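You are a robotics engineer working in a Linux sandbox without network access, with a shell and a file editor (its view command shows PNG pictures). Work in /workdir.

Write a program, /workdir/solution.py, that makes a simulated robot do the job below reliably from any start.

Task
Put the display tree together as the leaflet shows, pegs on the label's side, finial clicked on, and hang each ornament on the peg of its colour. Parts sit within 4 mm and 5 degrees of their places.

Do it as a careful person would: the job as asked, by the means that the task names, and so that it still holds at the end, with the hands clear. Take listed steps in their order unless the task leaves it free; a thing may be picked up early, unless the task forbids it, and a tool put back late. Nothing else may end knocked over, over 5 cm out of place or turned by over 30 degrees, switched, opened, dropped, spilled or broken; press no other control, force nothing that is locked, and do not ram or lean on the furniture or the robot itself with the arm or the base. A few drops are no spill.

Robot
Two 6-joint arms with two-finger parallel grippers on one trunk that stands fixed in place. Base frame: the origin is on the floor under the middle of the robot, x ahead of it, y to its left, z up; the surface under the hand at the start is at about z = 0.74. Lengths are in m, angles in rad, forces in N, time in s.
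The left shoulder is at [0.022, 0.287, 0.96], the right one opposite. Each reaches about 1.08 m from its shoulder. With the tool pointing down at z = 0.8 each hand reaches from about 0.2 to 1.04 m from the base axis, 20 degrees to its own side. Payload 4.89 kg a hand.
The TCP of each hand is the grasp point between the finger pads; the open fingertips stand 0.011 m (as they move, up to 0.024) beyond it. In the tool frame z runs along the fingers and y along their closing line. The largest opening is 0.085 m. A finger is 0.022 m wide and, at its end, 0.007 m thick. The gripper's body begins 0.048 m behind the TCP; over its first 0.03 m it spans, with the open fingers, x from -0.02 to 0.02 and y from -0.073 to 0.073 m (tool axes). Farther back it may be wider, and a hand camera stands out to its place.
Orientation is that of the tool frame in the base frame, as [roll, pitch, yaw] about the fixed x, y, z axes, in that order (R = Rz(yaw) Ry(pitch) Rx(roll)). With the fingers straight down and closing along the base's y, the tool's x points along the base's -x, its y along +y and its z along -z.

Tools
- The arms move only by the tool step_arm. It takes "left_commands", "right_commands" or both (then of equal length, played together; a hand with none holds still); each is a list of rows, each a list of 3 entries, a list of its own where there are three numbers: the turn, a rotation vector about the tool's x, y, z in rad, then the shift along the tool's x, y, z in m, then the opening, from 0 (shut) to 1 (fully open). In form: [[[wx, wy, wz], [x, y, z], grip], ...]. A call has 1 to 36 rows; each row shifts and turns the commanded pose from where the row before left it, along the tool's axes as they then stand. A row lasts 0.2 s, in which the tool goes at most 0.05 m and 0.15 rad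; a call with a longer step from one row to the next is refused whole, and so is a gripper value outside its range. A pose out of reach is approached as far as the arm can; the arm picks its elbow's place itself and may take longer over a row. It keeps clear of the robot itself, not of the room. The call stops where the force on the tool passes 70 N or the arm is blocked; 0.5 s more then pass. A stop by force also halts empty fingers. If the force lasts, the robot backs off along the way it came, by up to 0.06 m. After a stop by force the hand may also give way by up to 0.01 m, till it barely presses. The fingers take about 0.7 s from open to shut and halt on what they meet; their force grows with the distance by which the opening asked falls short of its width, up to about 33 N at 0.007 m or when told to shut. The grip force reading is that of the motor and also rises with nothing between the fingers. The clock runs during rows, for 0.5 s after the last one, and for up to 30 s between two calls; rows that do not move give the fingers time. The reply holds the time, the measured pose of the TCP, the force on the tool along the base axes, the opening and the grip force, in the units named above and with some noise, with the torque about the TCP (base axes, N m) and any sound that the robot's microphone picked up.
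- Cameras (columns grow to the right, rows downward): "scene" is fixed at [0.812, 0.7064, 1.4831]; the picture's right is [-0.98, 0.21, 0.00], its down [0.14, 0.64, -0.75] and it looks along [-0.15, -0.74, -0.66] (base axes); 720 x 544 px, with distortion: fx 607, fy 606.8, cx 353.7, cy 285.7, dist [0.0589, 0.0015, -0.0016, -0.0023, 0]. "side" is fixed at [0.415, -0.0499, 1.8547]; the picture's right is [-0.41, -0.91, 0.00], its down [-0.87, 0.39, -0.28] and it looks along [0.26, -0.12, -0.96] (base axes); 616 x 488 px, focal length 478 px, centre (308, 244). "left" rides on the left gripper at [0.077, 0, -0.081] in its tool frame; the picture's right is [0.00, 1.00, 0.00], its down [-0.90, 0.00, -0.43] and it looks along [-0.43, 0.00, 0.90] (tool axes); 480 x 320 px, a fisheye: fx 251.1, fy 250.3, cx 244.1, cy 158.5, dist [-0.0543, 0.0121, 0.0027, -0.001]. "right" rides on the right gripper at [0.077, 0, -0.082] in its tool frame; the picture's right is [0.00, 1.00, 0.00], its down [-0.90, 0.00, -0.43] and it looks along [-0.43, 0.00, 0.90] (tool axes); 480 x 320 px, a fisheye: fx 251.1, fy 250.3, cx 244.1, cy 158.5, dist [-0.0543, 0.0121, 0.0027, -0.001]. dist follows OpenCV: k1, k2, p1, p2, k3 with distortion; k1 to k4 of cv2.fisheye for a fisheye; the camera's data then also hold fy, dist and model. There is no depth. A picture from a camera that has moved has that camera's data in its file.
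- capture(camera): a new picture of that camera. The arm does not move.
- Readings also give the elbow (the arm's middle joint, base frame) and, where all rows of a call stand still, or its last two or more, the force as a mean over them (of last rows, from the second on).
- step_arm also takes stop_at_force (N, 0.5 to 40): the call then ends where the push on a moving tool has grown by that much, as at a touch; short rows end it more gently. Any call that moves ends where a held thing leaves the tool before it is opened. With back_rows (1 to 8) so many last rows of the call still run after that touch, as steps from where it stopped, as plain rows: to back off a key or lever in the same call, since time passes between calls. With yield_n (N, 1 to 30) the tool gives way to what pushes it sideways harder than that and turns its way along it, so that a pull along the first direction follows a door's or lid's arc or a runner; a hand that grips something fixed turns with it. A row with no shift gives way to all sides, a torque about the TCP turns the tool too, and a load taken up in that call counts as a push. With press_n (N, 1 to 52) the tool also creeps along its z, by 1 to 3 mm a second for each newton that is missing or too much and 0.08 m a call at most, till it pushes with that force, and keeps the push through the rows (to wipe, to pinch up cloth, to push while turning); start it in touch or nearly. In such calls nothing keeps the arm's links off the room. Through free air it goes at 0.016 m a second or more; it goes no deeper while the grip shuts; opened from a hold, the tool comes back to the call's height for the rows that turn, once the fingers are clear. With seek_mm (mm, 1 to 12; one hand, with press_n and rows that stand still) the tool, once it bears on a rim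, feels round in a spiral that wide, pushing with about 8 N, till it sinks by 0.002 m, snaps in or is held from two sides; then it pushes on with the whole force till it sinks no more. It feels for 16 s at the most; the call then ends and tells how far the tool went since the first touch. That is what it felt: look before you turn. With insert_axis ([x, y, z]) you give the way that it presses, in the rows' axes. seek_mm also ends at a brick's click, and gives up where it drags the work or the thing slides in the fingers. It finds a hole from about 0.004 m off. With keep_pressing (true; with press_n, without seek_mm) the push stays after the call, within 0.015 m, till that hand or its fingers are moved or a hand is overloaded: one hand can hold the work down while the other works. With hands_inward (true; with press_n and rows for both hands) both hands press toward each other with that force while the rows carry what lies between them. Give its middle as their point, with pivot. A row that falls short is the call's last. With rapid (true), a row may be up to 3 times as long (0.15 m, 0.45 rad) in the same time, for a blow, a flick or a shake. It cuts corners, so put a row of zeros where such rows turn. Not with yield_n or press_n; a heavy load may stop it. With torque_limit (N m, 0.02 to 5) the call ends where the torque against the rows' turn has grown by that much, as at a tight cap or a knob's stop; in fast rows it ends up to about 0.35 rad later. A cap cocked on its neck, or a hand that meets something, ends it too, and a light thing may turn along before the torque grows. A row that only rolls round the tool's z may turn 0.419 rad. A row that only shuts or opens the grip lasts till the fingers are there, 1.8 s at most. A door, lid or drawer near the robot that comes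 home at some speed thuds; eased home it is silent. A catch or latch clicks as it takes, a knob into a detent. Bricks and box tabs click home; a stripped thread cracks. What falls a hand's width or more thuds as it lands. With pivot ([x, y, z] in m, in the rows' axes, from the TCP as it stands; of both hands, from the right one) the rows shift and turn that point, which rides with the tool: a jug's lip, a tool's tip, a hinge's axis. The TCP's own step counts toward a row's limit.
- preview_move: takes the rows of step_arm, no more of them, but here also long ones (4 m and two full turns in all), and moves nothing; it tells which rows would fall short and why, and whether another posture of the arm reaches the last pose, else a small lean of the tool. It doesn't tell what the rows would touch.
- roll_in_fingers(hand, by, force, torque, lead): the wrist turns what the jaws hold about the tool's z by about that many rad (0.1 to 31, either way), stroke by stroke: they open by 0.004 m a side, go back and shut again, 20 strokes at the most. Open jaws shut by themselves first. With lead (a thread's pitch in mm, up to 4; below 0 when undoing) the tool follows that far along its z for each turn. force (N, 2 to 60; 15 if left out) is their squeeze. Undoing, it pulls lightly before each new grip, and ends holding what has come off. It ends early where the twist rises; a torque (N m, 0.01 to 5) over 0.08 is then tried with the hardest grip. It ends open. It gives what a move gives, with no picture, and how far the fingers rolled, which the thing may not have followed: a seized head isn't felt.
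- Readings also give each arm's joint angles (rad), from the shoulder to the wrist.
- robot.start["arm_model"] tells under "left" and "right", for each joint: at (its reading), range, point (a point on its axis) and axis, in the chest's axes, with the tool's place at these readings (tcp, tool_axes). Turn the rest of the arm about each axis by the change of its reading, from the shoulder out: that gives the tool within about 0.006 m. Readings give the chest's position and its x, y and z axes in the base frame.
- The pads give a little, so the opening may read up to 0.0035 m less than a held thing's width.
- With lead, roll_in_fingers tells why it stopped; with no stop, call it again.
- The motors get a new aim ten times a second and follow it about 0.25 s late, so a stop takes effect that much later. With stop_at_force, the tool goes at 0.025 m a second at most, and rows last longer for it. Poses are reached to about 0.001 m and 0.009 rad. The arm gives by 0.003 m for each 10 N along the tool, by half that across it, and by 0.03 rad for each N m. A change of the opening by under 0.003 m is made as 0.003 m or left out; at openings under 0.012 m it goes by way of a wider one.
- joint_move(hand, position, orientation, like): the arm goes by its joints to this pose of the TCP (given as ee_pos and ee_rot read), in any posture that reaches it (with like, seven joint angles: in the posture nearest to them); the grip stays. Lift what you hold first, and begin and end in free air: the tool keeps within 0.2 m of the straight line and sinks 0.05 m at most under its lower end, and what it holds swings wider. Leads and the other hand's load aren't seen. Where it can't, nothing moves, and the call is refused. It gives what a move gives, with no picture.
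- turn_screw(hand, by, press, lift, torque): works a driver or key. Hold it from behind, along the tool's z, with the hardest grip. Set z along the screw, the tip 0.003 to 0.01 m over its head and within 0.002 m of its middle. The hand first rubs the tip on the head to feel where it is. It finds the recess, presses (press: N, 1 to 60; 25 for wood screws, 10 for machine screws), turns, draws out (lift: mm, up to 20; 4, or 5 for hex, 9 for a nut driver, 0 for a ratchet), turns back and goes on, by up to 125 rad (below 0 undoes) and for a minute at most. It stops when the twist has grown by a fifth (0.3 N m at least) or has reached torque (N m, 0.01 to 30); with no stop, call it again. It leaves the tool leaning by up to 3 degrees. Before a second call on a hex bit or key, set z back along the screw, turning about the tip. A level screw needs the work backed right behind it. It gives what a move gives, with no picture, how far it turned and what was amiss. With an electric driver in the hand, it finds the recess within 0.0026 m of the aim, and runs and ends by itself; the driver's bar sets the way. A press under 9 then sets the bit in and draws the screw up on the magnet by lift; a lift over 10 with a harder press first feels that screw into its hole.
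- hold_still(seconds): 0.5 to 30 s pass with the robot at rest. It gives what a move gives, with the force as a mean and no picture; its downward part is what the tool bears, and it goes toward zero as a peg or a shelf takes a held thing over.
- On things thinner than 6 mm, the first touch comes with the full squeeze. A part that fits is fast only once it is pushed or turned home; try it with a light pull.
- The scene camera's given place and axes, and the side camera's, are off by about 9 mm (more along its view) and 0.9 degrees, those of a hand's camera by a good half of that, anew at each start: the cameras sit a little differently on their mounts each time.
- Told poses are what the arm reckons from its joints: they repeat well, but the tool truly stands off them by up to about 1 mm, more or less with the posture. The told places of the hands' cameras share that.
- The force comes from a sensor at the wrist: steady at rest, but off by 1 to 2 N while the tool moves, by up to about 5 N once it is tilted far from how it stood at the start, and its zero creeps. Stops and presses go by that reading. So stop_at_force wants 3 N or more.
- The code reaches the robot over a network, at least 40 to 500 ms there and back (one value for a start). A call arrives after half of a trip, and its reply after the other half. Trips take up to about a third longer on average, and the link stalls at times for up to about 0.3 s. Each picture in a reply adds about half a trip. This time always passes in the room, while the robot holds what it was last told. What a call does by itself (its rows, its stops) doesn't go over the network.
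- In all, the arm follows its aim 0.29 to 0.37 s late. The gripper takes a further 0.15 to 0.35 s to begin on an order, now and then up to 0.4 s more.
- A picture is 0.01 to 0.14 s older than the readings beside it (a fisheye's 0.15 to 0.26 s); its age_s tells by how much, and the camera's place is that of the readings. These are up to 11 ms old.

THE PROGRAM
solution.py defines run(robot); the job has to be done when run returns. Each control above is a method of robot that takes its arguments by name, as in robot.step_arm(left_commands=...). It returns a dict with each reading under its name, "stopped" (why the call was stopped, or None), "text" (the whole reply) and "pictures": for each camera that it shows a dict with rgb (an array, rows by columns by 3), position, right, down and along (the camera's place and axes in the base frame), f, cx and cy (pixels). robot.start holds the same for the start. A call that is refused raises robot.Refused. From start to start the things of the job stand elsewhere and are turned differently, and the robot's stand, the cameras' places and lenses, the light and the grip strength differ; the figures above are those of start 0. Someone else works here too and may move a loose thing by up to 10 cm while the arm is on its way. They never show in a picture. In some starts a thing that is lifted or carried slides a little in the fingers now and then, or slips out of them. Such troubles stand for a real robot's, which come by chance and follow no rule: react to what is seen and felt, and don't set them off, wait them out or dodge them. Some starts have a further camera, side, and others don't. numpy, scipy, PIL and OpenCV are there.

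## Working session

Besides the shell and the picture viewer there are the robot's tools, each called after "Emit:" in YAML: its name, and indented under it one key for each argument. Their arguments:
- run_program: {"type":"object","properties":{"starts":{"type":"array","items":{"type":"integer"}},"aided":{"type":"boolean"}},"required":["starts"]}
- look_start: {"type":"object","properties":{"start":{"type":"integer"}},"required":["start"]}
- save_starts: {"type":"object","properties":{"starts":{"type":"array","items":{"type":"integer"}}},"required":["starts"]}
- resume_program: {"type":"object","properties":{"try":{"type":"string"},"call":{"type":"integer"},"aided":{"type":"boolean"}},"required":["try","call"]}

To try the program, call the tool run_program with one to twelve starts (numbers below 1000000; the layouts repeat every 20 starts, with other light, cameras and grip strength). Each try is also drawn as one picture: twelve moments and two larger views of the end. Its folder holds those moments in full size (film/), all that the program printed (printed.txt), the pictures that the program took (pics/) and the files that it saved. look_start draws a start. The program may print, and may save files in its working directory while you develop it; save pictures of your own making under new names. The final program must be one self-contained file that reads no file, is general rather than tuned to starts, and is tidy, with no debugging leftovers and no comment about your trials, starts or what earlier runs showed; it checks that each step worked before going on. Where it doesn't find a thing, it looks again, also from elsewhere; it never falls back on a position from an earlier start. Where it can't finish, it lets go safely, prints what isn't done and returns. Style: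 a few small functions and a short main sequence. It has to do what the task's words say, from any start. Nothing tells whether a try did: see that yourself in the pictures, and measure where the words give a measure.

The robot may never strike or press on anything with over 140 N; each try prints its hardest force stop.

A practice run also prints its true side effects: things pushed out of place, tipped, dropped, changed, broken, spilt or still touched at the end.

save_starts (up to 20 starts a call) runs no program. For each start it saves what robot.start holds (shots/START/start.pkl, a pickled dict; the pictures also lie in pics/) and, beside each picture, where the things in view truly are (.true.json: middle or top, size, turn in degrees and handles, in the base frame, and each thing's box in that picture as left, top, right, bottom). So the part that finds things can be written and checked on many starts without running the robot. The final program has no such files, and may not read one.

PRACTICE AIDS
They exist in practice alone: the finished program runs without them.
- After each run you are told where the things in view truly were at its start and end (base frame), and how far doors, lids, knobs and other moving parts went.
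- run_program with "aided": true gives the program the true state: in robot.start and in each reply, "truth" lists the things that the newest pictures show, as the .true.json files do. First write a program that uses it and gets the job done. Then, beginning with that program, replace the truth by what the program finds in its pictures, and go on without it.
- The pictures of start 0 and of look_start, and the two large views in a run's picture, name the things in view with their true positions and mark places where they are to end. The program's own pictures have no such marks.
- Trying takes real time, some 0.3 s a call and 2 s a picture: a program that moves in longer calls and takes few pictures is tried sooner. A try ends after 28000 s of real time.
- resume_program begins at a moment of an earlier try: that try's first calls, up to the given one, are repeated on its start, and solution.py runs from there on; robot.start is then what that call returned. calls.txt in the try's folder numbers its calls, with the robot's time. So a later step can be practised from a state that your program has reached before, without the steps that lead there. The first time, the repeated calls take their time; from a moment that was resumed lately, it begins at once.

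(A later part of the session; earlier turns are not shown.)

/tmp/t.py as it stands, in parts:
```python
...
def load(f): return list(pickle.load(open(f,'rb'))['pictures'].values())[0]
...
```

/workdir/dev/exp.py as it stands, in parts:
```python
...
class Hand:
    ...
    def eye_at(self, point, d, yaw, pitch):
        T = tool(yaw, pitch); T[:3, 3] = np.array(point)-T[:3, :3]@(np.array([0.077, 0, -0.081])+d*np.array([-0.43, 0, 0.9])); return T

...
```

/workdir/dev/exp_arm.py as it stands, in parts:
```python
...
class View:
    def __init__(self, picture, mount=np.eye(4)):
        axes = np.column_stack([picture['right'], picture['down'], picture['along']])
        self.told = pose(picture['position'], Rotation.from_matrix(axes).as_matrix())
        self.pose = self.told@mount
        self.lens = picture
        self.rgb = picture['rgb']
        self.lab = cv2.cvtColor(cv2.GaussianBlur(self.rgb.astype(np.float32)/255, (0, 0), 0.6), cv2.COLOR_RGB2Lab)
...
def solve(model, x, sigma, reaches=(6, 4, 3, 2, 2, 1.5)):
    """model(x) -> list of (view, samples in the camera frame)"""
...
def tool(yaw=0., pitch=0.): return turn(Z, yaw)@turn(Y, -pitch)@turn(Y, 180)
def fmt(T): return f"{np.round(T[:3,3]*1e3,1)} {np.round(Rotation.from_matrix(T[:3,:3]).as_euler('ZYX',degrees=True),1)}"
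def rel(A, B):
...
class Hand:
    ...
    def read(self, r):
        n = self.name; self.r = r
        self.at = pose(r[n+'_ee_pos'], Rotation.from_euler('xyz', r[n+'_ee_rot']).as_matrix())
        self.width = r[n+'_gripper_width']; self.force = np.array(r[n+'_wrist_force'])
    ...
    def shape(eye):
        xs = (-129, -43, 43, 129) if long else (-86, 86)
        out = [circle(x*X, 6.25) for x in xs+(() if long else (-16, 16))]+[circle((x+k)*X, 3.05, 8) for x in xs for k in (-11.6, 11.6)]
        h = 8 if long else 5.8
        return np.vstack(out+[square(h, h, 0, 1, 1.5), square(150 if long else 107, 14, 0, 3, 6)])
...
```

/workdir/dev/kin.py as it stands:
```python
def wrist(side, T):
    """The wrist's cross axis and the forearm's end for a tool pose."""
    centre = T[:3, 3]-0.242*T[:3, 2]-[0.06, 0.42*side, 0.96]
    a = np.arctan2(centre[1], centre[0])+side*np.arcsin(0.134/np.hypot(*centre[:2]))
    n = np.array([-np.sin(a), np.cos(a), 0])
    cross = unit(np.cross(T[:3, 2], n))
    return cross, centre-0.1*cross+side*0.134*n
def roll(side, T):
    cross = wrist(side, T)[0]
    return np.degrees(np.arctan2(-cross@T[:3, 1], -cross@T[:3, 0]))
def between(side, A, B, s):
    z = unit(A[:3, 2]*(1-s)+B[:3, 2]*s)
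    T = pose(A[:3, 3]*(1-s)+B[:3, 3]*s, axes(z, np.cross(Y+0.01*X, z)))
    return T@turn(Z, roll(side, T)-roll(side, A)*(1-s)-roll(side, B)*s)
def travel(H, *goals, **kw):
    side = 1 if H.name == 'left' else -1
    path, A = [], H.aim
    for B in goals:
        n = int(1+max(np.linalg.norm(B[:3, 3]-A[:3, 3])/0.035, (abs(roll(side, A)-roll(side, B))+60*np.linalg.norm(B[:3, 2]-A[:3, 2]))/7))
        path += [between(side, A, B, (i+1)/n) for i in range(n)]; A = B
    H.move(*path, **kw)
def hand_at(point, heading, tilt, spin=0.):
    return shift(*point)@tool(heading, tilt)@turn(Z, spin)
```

View /workdir/view/a.png

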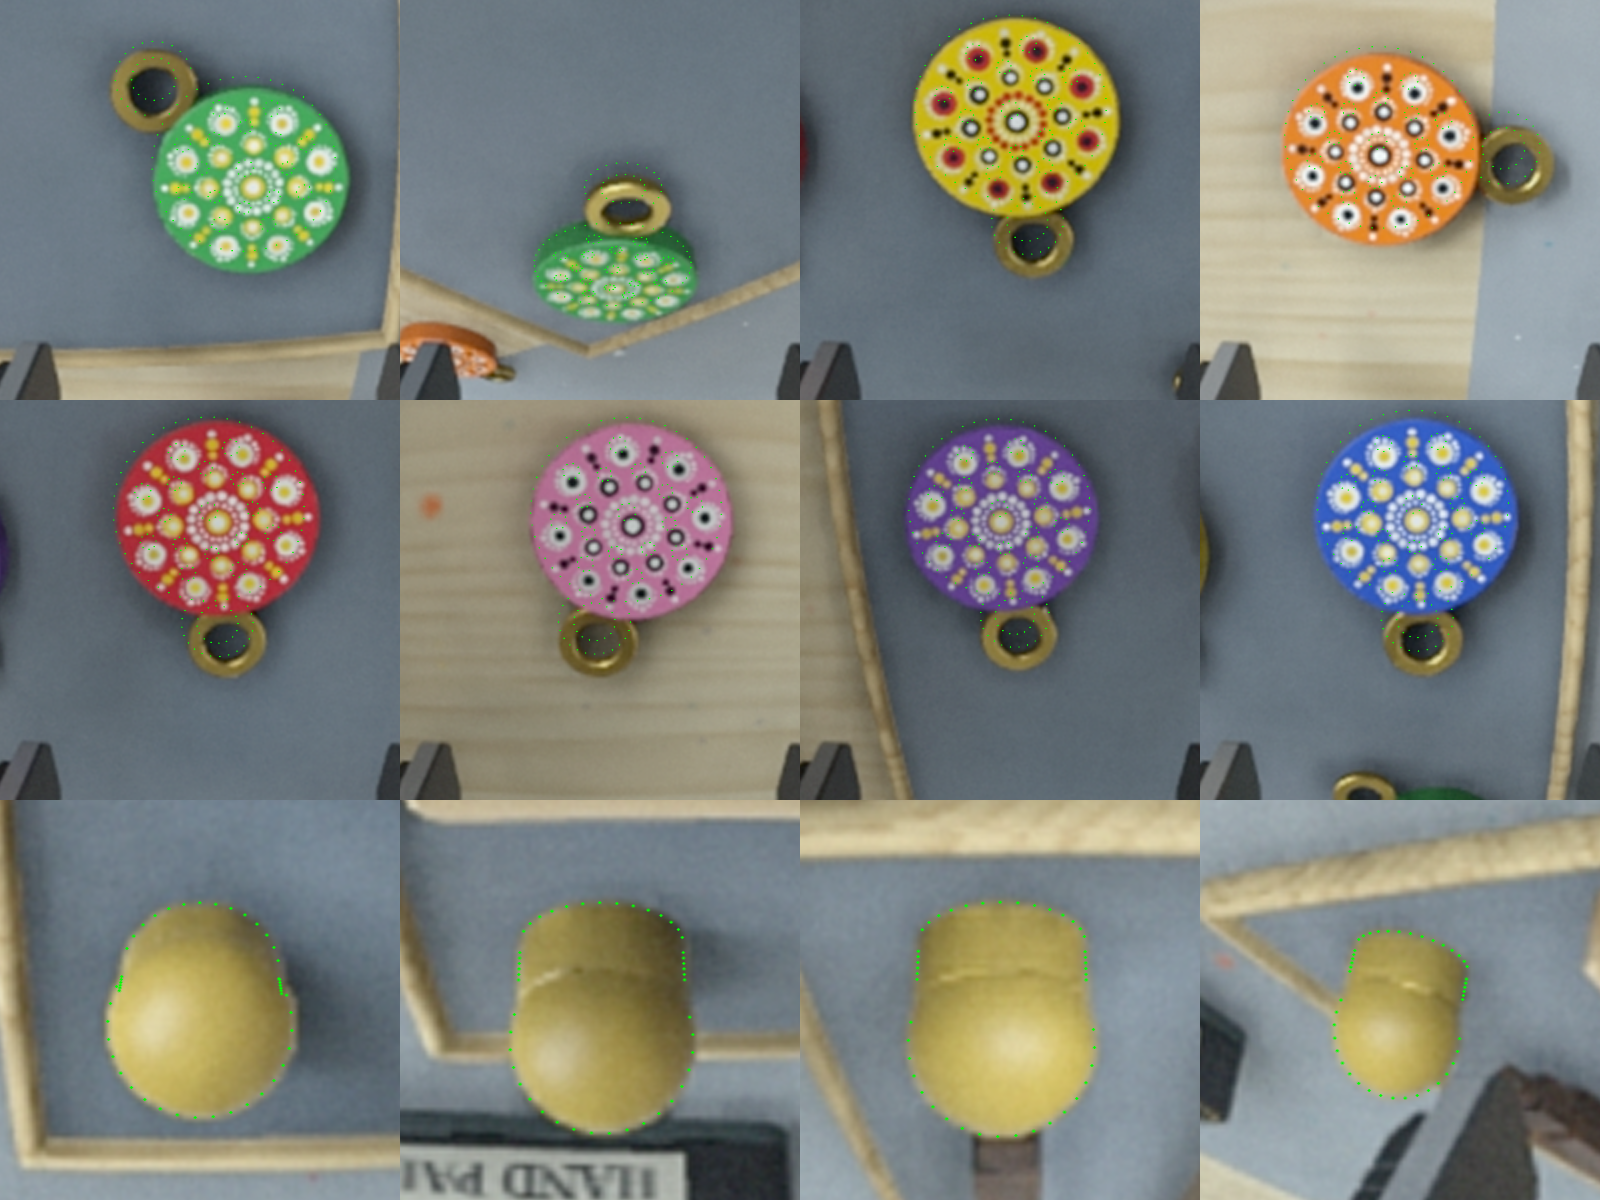

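```bash
cd /workdir && python - <<'E'
import pickle,numpy as np
for i in range(20):
    s=pickle.load(open(f'shots/{i}/start.pkl','rb')); print(i,s['left_ee_pos'],s['right_ee_pos'],end=' | ')
E
cat dev/vis.py dev/exp.py dev/kin.py > solution.py && cat >> solution.py <<'E'
def run(robot):
    L, R = Hand(robot, 'left', np.eye(4)), Hand(robot, 'right', np.eye(4))
    T = {}
    def snap(H, name):
        r = robot.capture(camera=H.name); r['width'] = H.width; r['tool'] = H.at
        pickle.dump(r, open(name+'.pkl', 'wb')); T.update({t['name']: t for t in r['truth']})
    def go(H, G):
        travel(H, G, rest=3)
    for i, p in enumerate(((.74, -.32), (.55, -.32))):
        go(R, hand_at((*p, 1.03), 0, 0)); snap(R, f'sr{i}')
    for i, (x, y, t) in enumerate(((.60, -.04, 0), (.76, -.04, 12), (.76, .18, 0), (.58, .22, 0))):
        go(L, hand_at((x, y, 1.03), 0, t)); snap(L, f'sl{i}')
    for H, p in ((L, np.add(T['long peg arm']['centre'], (.0155, 0, .008))), (R, np.add(T['blue ornament']['centre'], (-.01, 0, .004)))):
        home = H.aim
        for i, (d, yaw, pitch) in enumerate(((.17, 0, -10), (.17, 80, 0), (.22, 40, 25), (.22, -40, 25), (.17, -100, 0))):
            go(H, H.eye_at(p, d, yaw, pitch)); snap(H, f'c{H.name[0]}{i}')
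        go(H, home)
    pickle.dump(T, open('truth.pkl', 'wb'))
E
```

```text
0 [0.5418, 0.1442, 1.0922] [0.5648, -0.3541, 1.0835] | 1 [0.6169, 0.1521, 1.0635] [0.5685, -0.3394, 1.0249] | 2 [0.5518, 0.0986, 0.9886] [0.656, -0.4437, 1.0706] | 3 [0.6276, 0.1106, 0.9986] [0.6163, -0.3781, 1.0778] | 4 [0.5422, 0.1404, 1.0668] [0.5177, -0.3696, 1.0086] | 5 [0.649, 0.1373, 1.0323] [0.5523, -0.3447, 1.0191] | 6 [0.5468, 0.1232, 1.037] [0.5192, -0.3604, 1.0656] | 7 [0.6661, 0.232, 1.0433] [0.5499, -0.3678, 1.0438] | 8 [0.5537, 0.0863, 1.0329] [0.5821, -0.5103, 1.0537] | 9 [0.5516, 0.097, 1.0542] [0.4655, -0.3809, 1.0377] | 10 [0.6468, 0.019, 0.9996] [0.4809, -0.3536, 1.0097] | 11 [0.588, 0.1023, 1.0057] [0.6477, -0.3744, 0.998] | 12 [0.5452, 0.1299, 1.0694] [0.5476, -0.3204, 1.0751] | 13 [0.5502, 0.1058, 1.0633] [0.6211, -0.3755, 1.0062] | 14 [0.5454, 0.1295, 1.0752] [0.6143, -0.3797, 1.0675] | 15 [0.5436, 0.1373, 1.088] [0.5286, -0.4185, 1.0513] | 16 [0.5513, 0.1025, 1.049] [0.6683, -0.3747, 1.0611] | 17 [0.5481, 0.1169, 1.0509] [0.56, -0.3354, 1.033] | 18 [0.5554, 0.0747, 1.0936] [0.4946, -0.4091, 1.0231] | 19 [0.5488, 0.1133, 1.0437] [0.664, -0.3595, 1.0747] | 
```

Emit:
run_program:
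  starts: [20,21,22,23,24,25,26,27,28,29]
  aided: true

```text
start 20: the program ran to its end; ended at 66 s after 34 calls; force stops 0; side effects: none; picture: runs/011_start20/film.png
truly, at the start (base frame, m): tree foot middle [0.868, -0.092, 0.755], turned 81.0 degrees; stepped mast middle [0.723, 0.211, 0.755], turned -92.0 degrees; red ornament middle [0.613, -0.365, 0.749], turned -90.0 degrees; orange ornament middle [0.801, -0.369, 0.748], turned 97.0 degrees; yellow ornament middle [0.613, -0.284, 0.749], turned -86.0 degrees; green ornament middle [0.725, -0.207, 0.749], turned -127.0 degrees; long peg arm middle [0.639, 0.185, 0.753], turned -92.0 degrees; blue ornament middle [0.613, -0.205, 0.749], turned -91.0 degrees; purple ornament middle [0.613, -0.444, 0.749], turned -86.0 degrees; pink ornament middle [0.71, -0.405, 0.749], turned -94.0 degrees; short peg arm middle [0.565, 0.187, 0.753], turned -92.0 degrees; gold finial middle [0.729, -0.049, 0.756], turned -126.0 degrees; stick tray middle [0.643, 0.185, 0.744], turned -92.0 degrees; ornament tray middle [0.665, -0.325, 0.744], turned -90.0 degrees
truly, at the end (base frame, m): tree foot middle [0.868, -0.092, 0.755], turned 81.0 degrees; stepped mast middle [0.723, 0.211, 0.755], turned -92.0 degrees; red ornament middle [0.613, -0.365, 0.749], turned -90.0 degrees; orange ornament middle [0.801, -0.369, 0.748], turned 97.0 degrees; yellow ornament middle [0.613, -0.284, 0.749], turned -86.0 degrees; green ornament middle [0.725, -0.207, 0.749], turned -127.0 degrees; long peg arm middle [0.639, 0.185, 0.753], turned -92.0 degrees; blue ornament middle [0.613, -0.205, 0.749], turned -91.0 degrees; purple ornament middle [0.613, -0.444, 0.749], turned -86.0 degrees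; pink ornament middle [0.71, -0.405, 0.749], turned -94.0 degrees; short peg arm middle [0.565, 0.187, 0.753], turned -92.0 degrees; gold finial middle [0.729, -0.049, 0.756], turned -126.0 degrees; stick tray middle [0.643, 0.185, 0.744], turned -92.0 degrees; ornament tray middle [0.665, -0.325, 0.744], turned -90.0 degrees; yellow fabric paint middle [0.66, 0.45, 0.779], turned -60.0 degrees; pink fabric paint middle [0.66, 0.515, 0.779], turned -75.0 degrees

start 21: the program ran to its end; ended at 62 s after 34 calls; force stops 0; side effects: none; picture: runs/011_start21/film.png
truly, at the start (base frame, m): tree foot middle [0.846, 0.052, 0.755], turned -96.0 degrees; stepped mast middle [0.7, 0.253, 0.755], turned -90.0 degrees; red ornament middle [0.546, -0.387, 0.749], turned -86.0 degrees; orange ornament middle [0.749, -0.198, 0.744], turned -5.0 degrees; yellow ornament middle [0.539, -0.307, 0.749], turned -82.0 degrees; green ornament middle [0.63, -0.227, 0.749], turned 136.0 degrees; long peg arm middle [0.617, 0.225, 0.753], turned -90.0 degrees; blue ornament middle [0.533, -0.228, 0.749], turned -87.0 degrees; purple ornament middle [0.552, -0.466, 0.749], turned -82.0 degrees; pink ornament middle [0.766, -0.403, 0.744], turned -105.0 degrees; short peg arm middle [0.543, 0.225, 0.753], turned -90.0 degrees; gold finial middle [0.7, 0.095, 0.761], turned 90.0 degrees; ornament tray middle [0.595, -0.343, 0.744], turned -86.0 degrees; stick tray middle [0.62, 0.225, 0.744], turned -90.0 degrees; leaflet middle [1.035, -0.338, 0.873], turned -100.0 degrees; yellow fabric paint middle [0.61, 0.45, 0.779], turned -60.0 degrees
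truly, at the end (base frame, m): tree foot middle [0.846, 0.052, 0.755], turned -96.0 degrees; stepped mast middle [0.7, 0.253, 0.755], turned -90.0 degrees; red ornament middle [0.546, -0.387, 0.749], turned -86.0 degrees; orange ornament middle [0.749, -0.198, 0.744], turned -5.0 degrees; yellow ornament middle [0.539, -0.307, 0.749], turned -82.0 degrees; green ornament middle [0.63, -0.227, 0.749], turned 136.0 degrees; long peg arm middle [0.617, 0.225, 0.753], turned -90.0 degrees; blue ornament middle [0.533, -0.228, 0.749], turned -87.0 degrees; purple ornament middle [0.552, -0.466, 0.749], turned -82.0 degrees; pink ornament middle [0.766, -0.403, 0.744], turned -105.0 degrees; short peg arm middle [0.543, 0.225, 0.753], turned -90.0 degrees; gold finial middle [0.7, 0.095, 0.761], turned 90.0 degrees; stick tray middle [0.62, 0.225, 0.744], turned -90.0 degrees; ornament tray middle [0.595, -0.343, 0.744], turned -86.0 degrees; yellow fabric paint middle [0.61, 0.45, 0.779], turned -60.0 degrees; fabric paint caddy middle [0.525, 0.52, 0.753], turned -90.0 degrees

start 22: the program ran to its end; ended at 62 s after 34 calls; force stops 0; side effects: none; picture: runs/011_start22/film.png
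truly, at the start (base frame, m): tree foot middle [0.804, -0.042, 0.755], turned 10.0 degrees; stepped mast middle [0.696, 0.252, 0.755], turned -88.0 degrees; red ornament middle [0.56, -0.355, 0.749], turned -90.0 degrees; orange ornament middle [0.745, -0.277, 0.748], turned 141.0 degrees; yellow ornament middle [0.56, -0.274, 0.749], turned -86.0 degrees; green ornament middle [0.657, -0.235, 0.749], turned -92.0 degrees; long peg arm middle [0.614, 0.221, 0.753], turned -88.0 degrees; blue ornament middle [0.56, -0.195, 0.749], turned -91.0 degrees; purple ornament middle [0.561, -0.434, 0.749], turned -86.0 degrees; pink ornament middle [0.661, -0.456, 0.75], turned -147.0 degrees; short peg arm middle [0.54, 0.219, 0.753], turned -88.0 degrees; gold finial middle [0.66, -0.111, 0.756], turned -98.0 degrees; stick tray middle [0.617, 0.221, 0.744], turned -88.0 degrees; ornament tray middle [0.612, -0.315, 0.744], turned -90.0 degrees; yellow fabric paint middle [0.61, 0.45, 0.779], turned -60.0 degrees; pink fabric paint middle [0.61, 0.515, 0.779], turned -75.0 degrees
truly, at the end (base frame, m): tree foot middle [0.804, -0.042, 0.755], turned 10.0 degrees; stepped mast middle [0.696, 0.252, 0.755], turned -88.0 degrees; red ornament middle [0.56, -0.355, 0.749], turned -90.0 degrees; orange ornament middle [0.745, -0.277, 0.748], turned 141.0 degrees; yellow ornament middle [0.56, -0.274, 0.749], turned -86.0 degrees; green ornament middle [0.657, -0.235, 0.749], turned -92.0 degrees; long peg arm middle [0.614, 0.221, 0.753], turned -88.0 degrees; blue ornament middle [0.56, -0.195, 0.749], turned -91.0 degrees; purple ornament middle [0.561, -0.434, 0.749], turned -86.0 degrees; pink ornament middle [0.661, -0.456, 0.75], turned -147.0 degrees; short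 peg arm middle [0.54, 0.219, 0.753], turned -88.0 degrees; gold finial middle [0.66, -0.111, 0.756], turned -98.0 degrees; stick tray middle [0.617, 0.221, 0.744], turned -88.0 degrees; ornament tray middle [0.612, -0.315, 0.744], turned -90.0 degrees; yellow fabric paint middle [0.61, 0.45, 0.779], turned -60.0 degrees; pink fabric paint middle [0.61, 0.515, 0.779], turned -75.0 degrees

start 23: the program ran to its end; ended at 61 s after 34 calls; force stops 0; side effects: none; picture: runs/011_start23/film.png
truly, at the start (base frame, m): tree foot middle [0.866, -0.091, 0.755], turned 81.0 degrees; stepped mast middle [0.75, 0.254, 0.755], turned -90.0 degrees; red ornament middle [0.574, -0.377, 0.749], turned -90.0 degrees; orange ornament middle [0.807, -0.403, 0.744], turned 161.0 degrees; yellow ornament middle [0.574, -0.297, 0.749], turned -86.0 degrees; green ornament middle [0.679, -0.247, 0.749], turned 97.0 degrees; long peg arm middle [0.666, 0.225, 0.753], turned -90.0 degrees; blue ornament middle [0.574, -0.218, 0.749], turned -91.0 degrees; purple ornament middle [0.574, -0.457, 0.749], turned -86.0 degrees; pink ornament middle [0.695, -0.448, 0.749], turned -178.0 degrees; short peg arm middle [0.592, 0.225, 0.753], turned -90.0 degrees; gold finial middle [0.731, -0.062, 0.756], turned -27.0 degrees; stick tray middle [0.67, 0.225, 0.744], turned -90.0 degrees; ornament tray middle [0.626, -0.338, 0.744], turned -90.0 degrees; yellow fabric paint middle [0.66, 0.45, 0.779], turned -60.0 degrees
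truly, at the end (base frame, m): tree foot middle [0.866, -0.091, 0.755], turned 81.0 degrees; stepped mast middle [0.75, 0.254, 0.755], turned -90.0 degrees; red ornament middle [0.574, -0.377, 0.749], turned -90.0 degrees; orange ornament middle [0.807, -0.403, 0.744], turned 161.0 degrees; yellow ornament middle [0.574, -0.297, 0.749], turned -86.0 degrees; green ornament middle [0.679, -0.247, 0.749], turned 97.0 degrees; long peg arm middle [0.666, 0.225, 0.753], turned -90.0 degrees; blue ornament middle [0.574, -0.218, 0.749], turned -91.0 degrees; purple ornament middle [0.574, -0.457, 0.749], turned -86.0 degrees; pink ornament middle [0.695, -0.448, 0.749], turned -178.0 degrees; short peg arm middle [0.592, 0.225, 0.753], turned -90.0 degrees; gold finial middle [0.731, -0.062, 0.756], turned -27.0 degrees; ornament tray middle [0.626, -0.338, 0.744], turned -90.0 degrees; stick tray middle [0.67, 0.225, 0.744], turned -90.0 degrees; yellow fabric paint middle [0.66, 0.45, 0.779], turned -60.0 degrees; pink fabric paint middle [0.66, 0.515, 0.779], turned -75.0 degrees

start 24: the program ran to its end; ended at 65 s after 34 calls; force stops 0; side effects: none; picture: runs/011_start24/film.png
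truly, at the start (base frame, m): tree foot middle [0.868, -0.104, 0.755], turned -91.0 degrees; stepped mast middle [0.804, 0.197, 0.755], turned -89.0 degrees; red ornament middle [0.653, -0.443, 0.749], turned -87.0 degrees; orange ornament middle [0.756, -0.512, 0.749], turned 178.0 degrees; yellow ornament middle [0.649, -0.362, 0.749], turned -83.0 degrees; green ornament middle [0.736, -0.287, 0.749], turned 40.0 degrees; long peg arm middle [0.721, 0.167, 0.753], turned -89.0 degrees; blue ornament middle [0.645, -0.283, 0.749], turned -88.0 degrees; purple ornament middle [0.657, -0.522, 0.749], turned -83.0 degrees; pink ornament middle [0.844, -0.471, 0.748], turned 120.0 degrees; short peg arm middle [0.647, 0.167, 0.753], turned -89.0 degrees; gold finial middle [0.758, -0.044, 0.756], turned 166.0 degrees; ornament tray middle [0.703, -0.4, 0.744], turned -87.0 degrees; stick tray middle [0.724, 0.168, 0.744], turned -89.0 degrees
truly, at the end (base frame, m): tree foot middle [0.868, -0.104, 0.755], turned -91.0 degrees; stepped mast middle [0.804, 0.197, 0.755], turned -89.0 degrees; red ornament middle [0.653, -0.443, 0.749], turned -87.0 degrees; orange ornament middle [0.756, -0.512, 0.749], turned 178.0 degrees; yellow ornament middle [0.649, -0.362, 0.749], turned -83.0 degrees; green ornament middle [0.736, -0.287, 0.749], turned 40.0 degrees; long peg arm middle [0.721, 0.167, 0.753], turned -89.0 degrees; blue ornament middle [0.645, -0.283, 0.749], turned -88.0 degrees; purple ornament middle [0.657, -0.522, 0.749], turned -83.0 degrees; pink ornament middle [0.844, -0.471, 0.748], turned 120.0 degrees; short peg arm middle [0.647, 0.167, 0.753], turned -89.0 degrees; gold finial middle [0.758, -0.044, 0.756], turned 166.0 degrees; stick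 tray middle [0.724, 0.168, 0.744], turned -89.0 degrees; ornament tray middle [0.703, -0.4, 0.744], turned -87.0 degrees; yellow fabric paint middle [0.71, 0.4, 0.779], turned -60.0 degrees; fabric paint caddy middle [0.625, 0.47, 0.753], turned -90.0 degrees

start 25: the program ran to its end; ended at 63 s after 34 calls; force stops 0; side effects: none; picture: runs/011_start25/film.png
truly, at the start (base frame, m): tree foot middle [0.935, -0.055, 0.755], turned -97.0 degrees; stepped mast middle [0.805, 0.188, 0.755], turned -89.0 degrees; red ornament middle [0.663, -0.415, 0.749], turned -90.0 degrees; orange ornament middle [0.752, -0.343, 0.749], turned 66.0 degrees; yellow ornament middle [0.663, -0.334, 0.749], turned -86.0 degrees; green ornament middle [0.858, -0.457, 0.744], turned -168.0 degrees; long peg arm middle [0.722, 0.159, 0.753], turned -89.0 degrees; blue ornament middle [0.663, -0.255, 0.749], turned -91.0 degrees; purple ornament middle [0.663, -0.494, 0.749], turned -86.0 degrees; pink ornament middle [0.852, -0.278, 0.748], turned 118.0 degrees; short peg arm middle [0.648, 0.158, 0.753], turned -89.0 degrees; gold finial middle [0.775, -0.124, 0.756], turned -179.0 degrees; ornament tray middle [0.715, -0.375, 0.744], turned -90.0 degrees; stick tray middle [0.726, 0.159, 0.744], turned -89.0 degrees
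truly, at the end (base frame, m): tree foot middle [0.935, -0.055, 0.755], turned -97.0 degrees; stepped mast middle [0.805, 0.188, 0.755], turned -89.0 degrees; red ornament middle [0.663, -0.415, 0.749], turned -90.0 degrees; orange ornament middle [0.752, -0.343, 0.749], turned 66.0 degrees; yellow ornament middle [0.663, -0.334, 0.749], turned -86.0 degrees; green ornament middle [0.858, -0.457, 0.744], turned -168.0 degrees; long peg arm middle [0.722, 0.159, 0.753], turned -89.0 degrees; blue ornament middle [0.663, -0.255, 0.749], turned -91.0 degrees; purple ornament middle [0.663, -0.494, 0.749], turned -86.0 degrees; pink ornament middle [0.852, -0.278, 0.748], turned 118.0 degrees; short peg arm middle [0.648, 0.158, 0.753], turned -89.0 degrees; gold finial middle [0.775, -0.124, 0.756], turned -179.0 degrees; stick tray middle [0.726, 0.159, 0.744], turned -89.0 degrees; ornament tray middle [0.715, -0.375, 0.744], turned -90.0 degrees; yellow fabric paint middle [0.71, 0.4, 0.779], turned -60.0 degrees; fabric paint caddy middle [0.625, 0.47, 0.753], turned -90.0 degrees

start 26: the program ran to its end; ended at 69 s after 34 calls; force stops 0; side effects: none; picture: runs/011_start26/film.png
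truly, at the start (base frame, m): tree foot middle [0.915, -0.1, 0.755], turned -90.0 degrees; stepped mast middle [0.85, 0.203, 0.755], turned -90.0 degrees; red ornament middle [0.722, -0.425, 0.749], turned -87.0 degrees; orange ornament middle [0.844, -0.41, 0.749], turned 101.0 degrees; yellow ornament middle [0.718, -0.344, 0.749], turned -83.0 degrees; green ornament middle [0.909, -0.279, 0.744], turned -32.0 degrees; long peg arm middle [0.767, 0.175, 0.753], turned -90.0 degrees; blue ornament middle [0.714, -0.265, 0.749], turned -88.0 degrees; purple ornament middle [0.726, -0.504, 0.749], turned -83.0 degrees; pink ornament middle [0.819, -0.504, 0.749], turned 65.0 degrees; short peg arm middle [0.693, 0.175, 0.753], turned -90.0 degrees; gold finial middle [0.811, -0.189, 0.756], turned 65.0 degrees; ornament tray middle [0.772, -0.382, 0.744], turned -87.0 degrees; stick tray middle [0.77, 0.175, 0.744], turned -90.0 degrees
truly, at the end (base frame, m): tree foot middle [0.915, -0.1, 0.755], turned -90.0 degrees; stepped mast middle [0.85, 0.203, 0.755], turned -90.0 degrees; red ornament middle [0.722, -0.425, 0.749], turned -87.0 degrees; orange ornament middle [0.844, -0.41, 0.749], turned 101.0 degrees; yellow ornament middle [0.718, -0.344, 0.749], turned -83.0 degrees; green ornament middle [0.909, -0.279, 0.744], turned -32.0 degrees; long peg arm middle [0.767, 0.175, 0.753], turned -90.0 degrees; blue ornament middle [0.714, -0.265, 0.749], turned -88.0 degrees; purple ornament middle [0.726, -0.504, 0.749], turned -83.0 degrees; pink ornament middle [0.819, -0.504, 0.749], turned 65.0 degrees; short peg arm middle [0.693, 0.175, 0.753], turned -90.0 degrees; gold finial middle [0.811, -0.189, 0.756], turned 65.0 degrees; stick tray middle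 [0.77, 0.175, 0.744], turned -90.0 degrees; yellow fabric paint middle [0.76, 0.4, 0.779], turned -60.0 degrees; ornament tray middle [0.772, -0.382, 0.744], turned -87.0 degrees; fabric paint caddy middle [0.675, 0.47, 0.753], turned -90.0 degrees

start 27: the program ran to its end; ended at 70 s after 34 calls; force stops 0; side effects: none; picture: runs/011_start27/film.png
truly, at the start (base frame, m): tree foot middle [0.817, -0.075, 0.755], turned 0.0 degrees; stepped mast middle [0.7, 0.204, 0.755], turned -90.0 degrees; red ornament middle [0.555, -0.438, 0.749], turned -88.0 degrees; orange ornament middle [0.766, -0.26, 0.744], turned -106.0 degrees; yellow ornament middle [0.552, -0.358, 0.749], turned -84.0 degrees; green ornament middle [0.766, -0.384, 0.744], turned -45.0 degrees; long peg arm middle [0.616, 0.175, 0.753], turned -90.0 degrees; blue ornament middle [0.549, -0.278, 0.749], turned -89.0 degrees; purple ornament middle [0.558, -0.517, 0.749], turned -84.0 degrees; pink ornament middle [0.66, -0.359, 0.749], turned -4.0 degrees; short peg arm middle [0.542, 0.175, 0.753], turned -90.0 degrees; gold finial middle [0.667, -0.03, 0.756], turned 120.0 degrees; ornament tray middle [0.606, -0.396, 0.744], turned -88.0 degrees; stick tray middle [0.62, 0.175, 0.744], turned -90.0 degrees; yellow fabric paint middle [0.61, 0.4, 0.779], turned -60.0 degrees; leaflet middle [0.987, -0.394, 0.873], turned -81.0 degrees
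truly, at the end (base frame, m): tree foot middle [0.817, -0.075, 0.755], turned 0.0 degrees; stepped mast middle [0.7, 0.204, 0.755], turned -90.0 degrees; red ornament middle [0.555, -0.438, 0.749], turned -88.0 degrees; orange ornament middle [0.766, -0.26, 0.744], turned -106.0 degrees; yellow ornament middle [0.552, -0.358, 0.749], turned -84.0 degrees; green ornament middle [0.766, -0.384, 0.744], turned -45.0 degrees; long peg arm middle [0.616, 0.175, 0.753], turned -90.0 degrees; blue ornament middle [0.549, -0.278, 0.749], turned -89.0 degrees; purple ornament middle [0.558, -0.517, 0.749], turned -84.0 degrees; pink ornament middle [0.66, -0.359, 0.749], turned -4.0 degrees; short peg arm middle [0.542, 0.175, 0.753], turned -90.0 degrees; gold finial middle [0.667, -0.03, 0.756], turned 120.0 degrees; stick tray middle [0.62, 0.175, 0.744], turned -90.0 degrees; ornament tray middle [0.606, -0.396, 0.744], turned -88.0 degrees; yellow fabric paint middle [0.61, 0.4, 0.779], turned -60.0 degrees; pink fabric paint middle [0.61, 0.465, 0.779], turned -75.0 degrees

start 28: the program ran to its end; ended at 64 s after 34 calls; force stops 0; side effects: none; picture: runs/011_start28/film.png
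truly, at the start (base frame, m): tree foot middle [0.784, -0.123, 0.755], turned 2.0 degrees; stepped mast middle [0.668, 0.167, 0.755], turned -90.0 degrees; red ornament middle [0.56, -0.43, 0.749], turned -96.0 degrees; orange ornament middle [0.642, -0.467, 0.749], turned 91.0 degrees; yellow ornament middle [0.568, -0.35, 0.749], turned -92.0 degrees; green ornament middle [0.668, -0.321, 0.749], turned -98.0 degrees; long peg arm middle [0.585, 0.139, 0.753], turned -90.0 degrees; blue ornament middle [0.576, -0.271, 0.749], turned -97.0 degrees; purple ornament middle [0.552, -0.509, 0.749], turned -92.0 degrees; pink ornament middle [0.744, -0.47, 0.748], turned 114.0 degrees; short peg arm middle [0.511, 0.14, 0.753], turned -90.0 degrees; gold finial middle [0.668, 0.009, 0.761], turned 90.0 degrees; stick tray middle [0.588, 0.139, 0.744], turned -90.0 degrees; ornament tray middle [0.616, -0.395, 0.744], turned -96.0 degrees; yellow fabric paint middle [0.61, 0.4, 0.779], turned -60.0 degrees
truly, at the end (base frame, m): tree foot middle [0.784, -0.123, 0.755], turned 2.0 degrees; stepped mast middle [0.668, 0.167, 0.755], turned -90.0 degrees; red ornament middle [0.56, -0.43, 0.749], turned -96.0 degrees; orange ornament middle [0.642, -0.467, 0.749], turned 91.0 degrees; yellow ornament middle [0.568, -0.35, 0.749], turned -92.0 degrees; green ornament middle [0.668, -0.321, 0.749], turned -98.0 degrees; long peg arm middle [0.585, 0.139, 0.753], turned -90.0 degrees; blue ornament middle [0.576, -0.271, 0.749], turned -97.0 degrees; purple ornament middle [0.552, -0.509, 0.749], turned -92.0 degrees; pink ornament middle [0.744, -0.47, 0.748], turned 114.0 degrees; short peg arm middle [0.511, 0.14, 0.753], turned -90.0 degrees; gold finial middle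 [0.668, 0.009, 0.761], turned 90.0 degrees; stick tray middle [0.588, 0.139, 0.744], turned -90.0 degrees; ornament tray middle [0.616, -0.395, 0.744], turned -96.0 degrees; yellow fabric paint middle [0.61, 0.4, 0.779], turned -60.0 degrees; pink fabric paint middle [0.61, 0.465, 0.779], turned -75.0 degrees

start 29: the program ran to its end; ended at 66 s after 34 calls; force stops 0; side effects: none; picture: runs/011_start29/film.png
truly, at the start (base frame, m): tree foot middle [0.764, -0.154, 0.755], turned -90.0 degrees; stepped mast middle [0.68, 0.147, 0.755], turned -88.0 degrees; red ornament middle [0.565, -0.476, 0.749], turned -87.0 degrees; orange ornament middle [0.685, -0.426, 0.749], turned -106.0 degrees; yellow ornament middle [0.56, -0.395, 0.749], turned -83.0 degrees; green ornament middle [0.655, -0.351, 0.749], turned -89.0 degrees; long peg arm middle [0.598, 0.116, 0.753], turned -88.0 degrees; blue ornament middle [0.556, -0.316, 0.749], turned -88.0 degrees; purple ornament middle [0.57, -0.555, 0.749], turned -83.0 degrees; pink ornament middle [0.701, -0.528, 0.749], turned -149.0 degrees; short peg arm middle [0.524, 0.113, 0.753], turned -88.0 degrees; gold finial middle [0.767, -0.02, 0.756], turned -70.0 degrees; ornament tray middle [0.615, -0.433, 0.744], turned -87.0 degrees; stick tray middle [0.601, 0.116, 0.744], turned -88.0 degrees
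truly, at the end (base frame, m): tree foot middle [0.764, -0.154, 0.755], turned -90.0 degrees; stepped mast middle [0.68, 0.147, 0.755], turned -88.0 degrees; red ornament middle [0.565, -0.476, 0.749], turned -87.0 degrees; orange ornament middle [0.685, -0.426, 0.749], turned -106.0 degrees; yellow ornament middle [0.56, -0.395, 0.749], turned -83.0 degrees; green ornament middle [0.655, -0.351, 0.749], turned -89.0 degrees; long peg arm middle [0.598, 0.116, 0.753], turned -88.0 degrees; blue ornament middle [0.556, -0.316, 0.749], turned -88.0 degrees; purple ornament middle [0.57, -0.555, 0.749], turned -83.0 degrees; pink ornament middle [0.701, -0.528, 0.749], turned -149.0 degrees; short peg arm middle [0.524, 0.113, 0.753], turned -88.0 degrees; gold finial middle [0.767, -0.02, 0.756], turned -70.0 degrees; yellow fabric paint middle [0.61, 0.35, 0.779], turned -60.0 degrees; stick tray middle [0.601, 0.116, 0.744], turned -88.0 degrees; ornament tray middle [0.615, -0.433, 0.744], turned -87.0 degrees; pink fabric paint middle [0.61, 0.415, 0.779], turned -75.0 degrees
```

```bash
mkdir -p /workdir/src && cd /workdir && cat > src/p1.py <<'E'
"""Builds the display tree and hangs its ornaments.

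Poses are 4 x 4 matrices in metres, turns are in degrees, outlines of parts in millimetres.
"""
import itertools

import cv2
import numpy as np
from scipy import fft
from scipy.optimize import least_squares
from scipy.spatial.transform import Rotation

MM = 1e-3
TABLE = 0.74
X, Y, Z = np.eye(3)
inv = np.linalg.inv
norm = np.linalg.norm


# ---------------------------------------------------------------- poses

def pose(place=(0, 0, 0), axes=np.eye(3)):
    T = np.eye(4)
    T[:3, :3], T[:3, 3] = axes, place
    return T


def shift(x=0., y=0., z=0.):
    return pose((x, y, z))


def turn(axis, degrees):
    return pose(axes=Rotation.from_rotvec(np.radians(degrees) * axis).as_matrix())


def twist(v):
    return pose(v[:3], Rotation.from_rotvec(v[3:]).as_matrix())


def untwist(T):
    return np.r_[T[:3, 3], Rotation.from_matrix(T[:3, :3]).as_rotvec()]


def carry(T, points):
    return np.asarray(points) @ T[:3, :3].T + T[:3, 3]


def unit(v):
    return v / (norm(v, axis=-1, keepdims=True) + 1e-12)


def heading(T):
    return np.degrees(np.arctan2(T[1, 0], T[0, 0]))


def wrap(degrees):
    return (degrees + 180) % 360 - 180


def corners(low, high):
    return np.array(list(itertools.product(*zip(low, high))), float)


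# ---------------------------------------------------------------- outlines: rows of point and direction

def line(a, b, gap=3.):
    a, b = np.array(a, float), np.array(b, float)
    n = max(2, round(norm(b - a) / gap))
    return np.hstack([a + (b - a) * (np.arange(n)[:, None] + 0.5) / n, np.tile(unit(b - a), (n, 1))])


def circle(centre, r, n=16, u=X, v=Y):
    a = np.arange(n)[:, None] * 2 * np.pi / n
    return np.hstack([centre + r * (np.cos(a) * u + np.sin(a) * v), np.cos(a) * v - np.sin(a) * u])


def frame(x, y, cut, gap):
    return np.vstack([line((s * (x - cut), s * y, 0), (s * (cut - x), s * y, 0), gap) for s in (1, -1)] +
                     [line((s * x, s * (cut - y), 0), (s * x, s * (y - cut), 0), gap) for s in (1, -1)])


def rosette(radius, r, start):
    return np.vstack([circle(radius * turn(Z, start + 45 * k)[:3, 0], r, 8) for k in range(8)])


def tube(spine, r, eye):
    side = r * unit(np.cross(spine[:, 3:], spine[:, :3] - eye))
    return np.vstack([np.hstack([spine[:, :3] + s * side, spine[:, 3:]]) for s in (1, -1)])


def block(low, high, eye):
    """The edges of a box that stand against what is behind it."""
    edges = []
    for a, b in itertools.combinations(corners(low, high), 2):
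        facing = np.where(a == high, eye > a, eye < a)
        if (a == b).sum() == 2 and facing[a == b].sum() == 1:
            edges.append(line(a + unit(b - a), b - unit(b - a), 2.5))
    return np.vstack(edges)


def foot_outline(eye):
    return np.vstack([frame(85, 60, 10, 3), rosette(41.5, 7.4, 22.5), rosette(41.5, 3.05, 22.5),
                      rosette(25.5, 2.45, 0), rosette(51.1, 1.9, 0)])


def mast_outline(eye):
    """From its thick end along x."""
    steps = [block((a, -h, -h), (b, h, h), eye) for a, b, h in ((0, 105, 10), (105, 197, 7.8), (197, 213, 5.6))]
    return np.vstack(steps + [tube(line((214, 0, 0), (222, 0, 0), 2), 3.75, eye)])


def peg(x):
    """A peg's root in its arm's frame; it points along its own -y."""
    return shift(x * MM, -0.014, -0.008) @ turn(X, -5.2)


def arm_outline(half, hole, pegs):
    """From the top of the hole, with the pegs toward -y."""
    dots = [circle(x * X, 6.25) for p in pegs for x in ([p] if p else [-16, 16])]
    dots += [circle((p + d) * X, 3.05, 8) for p in pegs if p for d in (-11.6, 11.6)]
    top = np.vstack(dots + [frame(hole, hole, 1, 1.5), frame(half, 14, 3, 5)])
    spines = np.vstack([line(*carry(peg(p), [-0.005 * Y, -0.025 * Y]) / MM) for p in pegs])
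    return lambda eye: np.vstack([top, tube(spines, 2.25, eye)])


def ornament_outline(eye):
    """From the middle of the face, with the ring toward x."""
    return np.vstack([circle(0 * X, 24, 64), tube(circle(RING / MM, 7.85, 20), 2.1, eye)])


def finial_outline(eye):
    """From the middle of the ball."""
    u = unit(np.cross(eye, Y + 0.3 * X))
    ball, base = circle(0 * X, 14.1, 48, u, np.cross(unit(eye), u)), circle(-17.2 * Z, 13.2, 32)
    shows = norm(np.cross(base[:, :3], unit(eye)), axis=1) > 16
    return np.vstack([ball[ball[:, 2] > -5], base[shows & (base[:, :2] @ eye[:2] > 0)]])


def tray_outline(x, y):
    return lambda eye: np.vstack([frame(x, y, 8, 4), frame(x - 6, y - 6, 4, 4)])


RING = np.array([33, 0, -4.5]) * MM


class Thing:
    """A thing's looks and size, and its pose as last seen."""

    def __init__(self, name, outline, box, rest, paint):
        self.name, self.outline, self.rest, self.paint = name, outline, rest, paint
        self.box = np.array(box) * MM
        self.pose = None

    def edges(self, T, view):
        rows = self.outline(carry(inv(T), view.pose[:3, 3]) / MM)
        return rows[:, :3] * MM, rows[:, 3:]


# ---------------------------------------------------------------- seeing

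def sample(image, uv):
    uv = uv.astype(np.float32)
    return cv2.remap(image, uv[..., 0], uv[..., 1], cv2.INTER_LINEAR)


def fingertip(width):
    """How far the fingertips stand beyond the TCP."""
    return np.interp(width, [0.019, 0.028, 0.047, 0.064, 0.085], [0.0245, 0.0239, 0.0216, 0.0182, 0.0111])


class View:
    """A picture of a hand's fisheye camera; `clear` marks the pixels that the fingers leave free."""

    def __init__(self, picture, mount, tool, width):
        axes = np.column_stack([picture['right'], picture['down'], picture['along']])
        self.told = pose(picture['position'], Rotation.from_matrix(axes).as_matrix())
        self.pose, self.lens = self.told @ mount, picture
        self.rgb = cv2.GaussianBlur(picture['rgb'].astype(np.float32) / 255, (0, 0), 0.6)
        self.lab = cv2.cvtColor(self.rgb, cv2.COLOR_RGB2Lab)
        self.clear = np.zeros(self.rgb.shape[:2], np.uint8)
        cv2.circle(self.clear, (round(picture['cx']), round(picture['cy'])), 240, 1, -1)
        self.clear[:4], self.clear[-4:], self.clear[:, :4], self.clear[:, -4:] = 0, 0, 0, 0
        tip, gap = fingertip(width), width / 2 - 0.0005
        pad = corners((-0.012, gap, tip - 0.04), (0.012, gap + 0.009, tip + 0.001))
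        link = corners((-0.014, gap + 0.004, tip - 0.055), (0.014, gap + 0.024, tip - 0.02))
        knuckle = np.vstack([link - 0.012 * Z, corners((-0.02, 0.01, -0.075), (0.02, 0.068, -0.055))])
        for part, side in itertools.product((pad, link, knuckle), (1, -1)):
            hull = cv2.convexHull(np.round(self.pixels(carry(tool, part * [1, side, 1]))).astype(np.int32))
            cv2.fillConvexPoly(self.clear, hull, 0)

    def project(self, q):
        lens, r = self.lens, np.hypot(q[..., 0], q[..., 1]) + 1e-12
        a = np.minimum(np.arctan2(r, q[..., 2]), 1.4)
        s = a * np.polyval(list(lens['dist'])[::-1] + [1], a * a) / r
        return np.stack([lens['cx'] + lens['f'] * s * q[..., 0], lens['cy'] + lens['fy'] * s * q[..., 1]], -1)

    def pixels(self, points):
        return self.project(carry(inv(self.pose), points))

    def shows(self, uv):
        return sample(self.clear, uv[None])[0] > 0


def nearest_edges(view, uv, normal, reach):
    """How far along each normal the likeliest edge lies, and how plain it is."""
    s = np.arange(-reach - 1, reach + 1.1, 0.5)
    path, along = uv[:, None] + s[:, None] * normal[:, None], normal[:, None, ::-1] * [1, -1]
    profile = sum(sample(view.lab, path + k * along) for k in (-1, 0, 1)) / 3
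    slope, s = norm(profile[:, 2:] - profile[:, :-2], axis=-1), s[1:-1]
    peak = (slope[:, 1:-1] >= slope[:, :-2]) & (slope[:, 1:-1] > slope[:, 2:])
    k = 1 + np.argmax(peak * np.sqrt(slope[:, 1:-1]) * np.exp(-0.5 * (s[1:-1] / reach) ** 2), 1)
    a, b, c = (slope[np.arange(len(k)), k + d] for d in (-1, 0, 1))
    offset = s[k] + np.clip(0.25 * (a - c) / np.minimum(a - 2 * b + c, -1e-6), -0.5, 0.5)
    return offset, peak.any(1) * np.clip(b / 4, 0, 1) ** 2


def edge_terms(view, thing, T, sigma, reach):
    points, directions = thing.edges(T, view)
    uv = view.pixels(carry(T, points))
    normal = unit(view.pixels(carry(T, points + 1e-4 * directions)) - uv)[:, ::-1] * [1, -1]
    slopes = [((view.pixels(carry(T @ twist(d), points)) - uv) * normal).sum(1) * 1e3 for d in np.diag(sigma) * 1e-3]
    return np.column_stack(slopes + [*nearest_edges(view, uv, normal, reach)])[view.shows(uv)]


def fit(views, thing, T, doubt):
    """Fits the outline to the edges near T, whose doubt is in mm and degrees along its own axes.

    Returns the pose and the share of the outline that lies on edges.
    """
    sigma, x = np.r_[np.multiply(doubt[:3], MM), np.radians(doubt[3:])], np.zeros(6)
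    for reach in (4, 3, 3, 2, 2, 1.5):
        terms = np.vstack([edge_terms(view, thing, T @ twist(x * sigma), sigma, reach) for view in views])
        J, offset, plain, d = terms[:, :6], terms[:, 6], terms[:, 7], np.zeros(6)
        for _ in range(6):
            weight = plain / (1 + ((offset - J @ d) / (0.25 * reach)) ** 2) ** 2
            d = np.linalg.solve(J.T @ (J * weight[:, None]) + np.eye(6), J.T @ (weight * offset) - x)
        x = x + d
    return T @ twist(x * sigma), plain @ (np.abs(offset - J @ d) < 0.8) / max(len(plain), 40)


def likeness(rgb, paint):
    """How well each pixel agrees with a paint: hue and its spread, and ranges of saturation and of brightness."""
    hue, spread, saturation, brightness = paint
    h, s, v = np.moveaxis(cv2.cvtColor(rgb, cv2.COLOR_RGB2HSV), -1, 0)
    v = v / (np.percentile(v[v > 0], 75) + 1e-6) if v.any() else v
    within = [np.clip(np.minimum(c - low, high - c) / 0.1 + 0.5, 0, 1) for c, (low, high) in ((s, saturation), (v, brightness))]
    return np.exp(-0.5 * (wrap(h - hue) / spread) ** 4) * within[0] * within[1]


def spot(view, thing, T, span, turns, cell=2 * MM):
    """Searches T's plane within span for the thing's outline and paint. Returns the best pose and its score."""
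    points, directions = thing.edges(T, view)
    n = fft.next_fast_len(int(2 * (span + norm(points, axis=1).max()) / cell) + 12)
    grid = np.dstack([*(np.mgrid[:n, :n] - n // 2) * cell, np.zeros((n, n))])
    uv = view.pixels(carry(T, grid))
    clear, lab = cv2.erode(sample(view.clear, uv), np.ones((3, 3))), sample(view.lab, uv)
    g = np.gradient(lab, axis=0) + 1j * np.gradient(lab, axis=1)
    edges = (g * g).sum(-1) / ((np.abs(g) ** 2).sum(-1) + 6) * clear
    edges = [cv2.GaussianBlur(e, (0, 0), 0.7) - cv2.GaussianBlur(e, (0, 0), 4) for e in (edges.real, edges.imag)]
    painted = (likeness(sample(view.rgb, uv), thing.paint) * clear).astype(np.float32)
    images = fft.fft2(edges[0] + 1j * edges[1]), fft.fft2(painted)
    inside = np.mgrid[tuple(slice(a + cell, b, cell) for a, b in thing.box.T[:2])].reshape(2, -1).T @ [1, 1j]
    marks = (points[:, :2] @ [1, 1j], -(directions[:, :2] @ [1, 1j]) ** 2), (inside, np.ones(len(inside)))
    best, allowed = (-1, T), (np.abs(grid) <= span).all(-1)
    for degrees in turns:
        spin, scores = np.exp(1j * np.radians(degrees)), []
        for image, (where, weight), power in zip(images, marks, (2, 0)):
            kernel, at = np.zeros((n, n), np.complex64), np.round(where * spin / cell)
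            np.add.at(kernel, (at.real.astype(int), at.imag.astype(int)), weight * spin ** power / len(weight))
            scores.append(fft.ifft2(image * fft.fft2(kernel).conj()).real)
        score = scores[0] * np.clip(scores[1], 0, 0.5) * 2 * allowed
        k = np.unravel_index(score.argmax(), score.shape)
        if score[k] > best[0]:
            best = score[k], T @ shift(*grid[k]) @ turn(Z, degrees)
    return best[1], best[0]


ANY = (-1, 9)
HUES = dict(green=132, yellow=52, orange=24, red=354, pink=326, purple=272, blue=225)
PEGS = dict(green=129, yellow=43, orange=-43, red=-129), dict(pink=86, purple=0, blue=-86)


def make_things():
    wood = (33, 16, (0.2, 0.7), (0.6, 9))
    things = [
        Thing('foot', foot_outline, [(-85, -60), (85, 60)], 30, (0, 999, ANY, (-1, 0.5))),
        Thing('mast', mast_outline, [(0, -8), (210, 8)], 15, (15, 22, (0.2, 0.8), (-1, 0.8))),
        Thing('long arm', arm_outline(150, 8, list(PEGS[0].values())), [(-150, -14), (150, 14)], 21, wood),
        Thing('short arm', arm_outline(107, 5.8, list(PEGS[1].values())), [(-107, -14), (107, 14)], 21, wood),
        Thing('finial', finial_outline, [(-11, -11), (11, 11)], 19, (46, 10, (0.45, 9), ANY)),
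        Thing('stick tray', tray_outline(165, 120), [(-165, -120), (165, 120)], 9, (0, 999, ANY, ANY)),
        Thing('ornament tray', tray_outline(165, 110), [(-165, -110), (165, 110)], 9, (0, 999, ANY, ANY))]
    things += [Thing(name, ornament_outline, [(-20, -20), (20, 20)], 12, (hue, 13, (0.3, 9), ANY)) for name, hue in HUES.items()]
    return {thing.name: thing for thing in things}
E
cat > dev/off.py <<'E'
import sys,pickle,time,glob,os
exec(open('/workdir/src/p1.py').read())
def view(f,mount=np.eye(4)):
    r=pickle.load(open(f,'rb')); return View(list(r['pictures'].values())[0],mount,r['tool'],r['width'])
def fmt(T): return f"{np.round(T[:3,3]*1e3,1)} {np.round(Rotation.from_matrix(T[:3,:3]).as_euler('ZYX',degrees=True),1)}"
def true_pose(T,name):
    key={'foot':'tree foot','mast':'stepped mast','long arm':'long peg arm','short arm':'short peg arm','finial':'gold finial'}.get(name,name if 'tray' in name else name+' ornament')
    t=T[key]; P=shift(*t['centre'])@turn(Z,t['yaw'])
    if name=='foot': return P@shift(z=.015)
    if name=='mast': return P@shift(-.1115)
    if 'arm' in name: return P@shift(0,.0155,.008)
    if name=='finial': return P@shift(z=.0017)
    if 'tray' in name: return P@shift(z=.0045)
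    return P@turn(Z,90)@shift(-.0095,0,.0045)
def draw(v,items=(),scale=2):
    im=(255*v.rgb[...,::-1]**0.7).astype(np.uint8).copy()
    im=cv2.resize(im,None,fx=scale,fy=scale,interpolation=cv2.INTER_CUBIC)
    c,_=cv2.findContours(cv2.resize(v.clear,None,fx=scale,fy=scale,interpolation=cv2.INTER_NEAREST),cv2.RETR_LIST,cv2.CHAIN_APPROX_NONE); cv2.drawContours(im,c,-1,(0,0,255),1)
    for th,T in items:
        for p in (v.pixels(carry(T,th.edges(T,v)[0]))+.5)*scale-.5: cv2.circle(im,tuple(np.round(p*16).astype(int)),12,(0,255,0),-1,cv2.LINE_AA,4)
    return im
def mont(ims,cols,f='/workdir/view/a.png'):
    ims=list(ims)
    while len(ims)%cols: ims.append(ims[0]*0)
    cv2.imwrite(f,np.vstack([np.hstack(ims[i:i+cols]) for i in range(0,len(ims),cols)]))
E
cat > /tmp/t.py <<'E'
exec(open('/workdir/dev/off.py').read())
th=make_things(); ims=[]
for d in ('011_start26','011_start28'):
    T=pickle.load(open(f'/workdir/runs/{d}/truth.pkl','rb'))
    for n in 'sl0 sl1 sl2 sl3 sr0 sr1'.split():
        v=view(f'/workdir/runs/{d}/{n}.pkl'); ims.append(draw(v,[] if n!='sl0' else [(t,true_pose(T,k)) for k,t in th.items()],1))
mont(ims,3)
E
python /tmp/t.py
```

```text
(no output)
```

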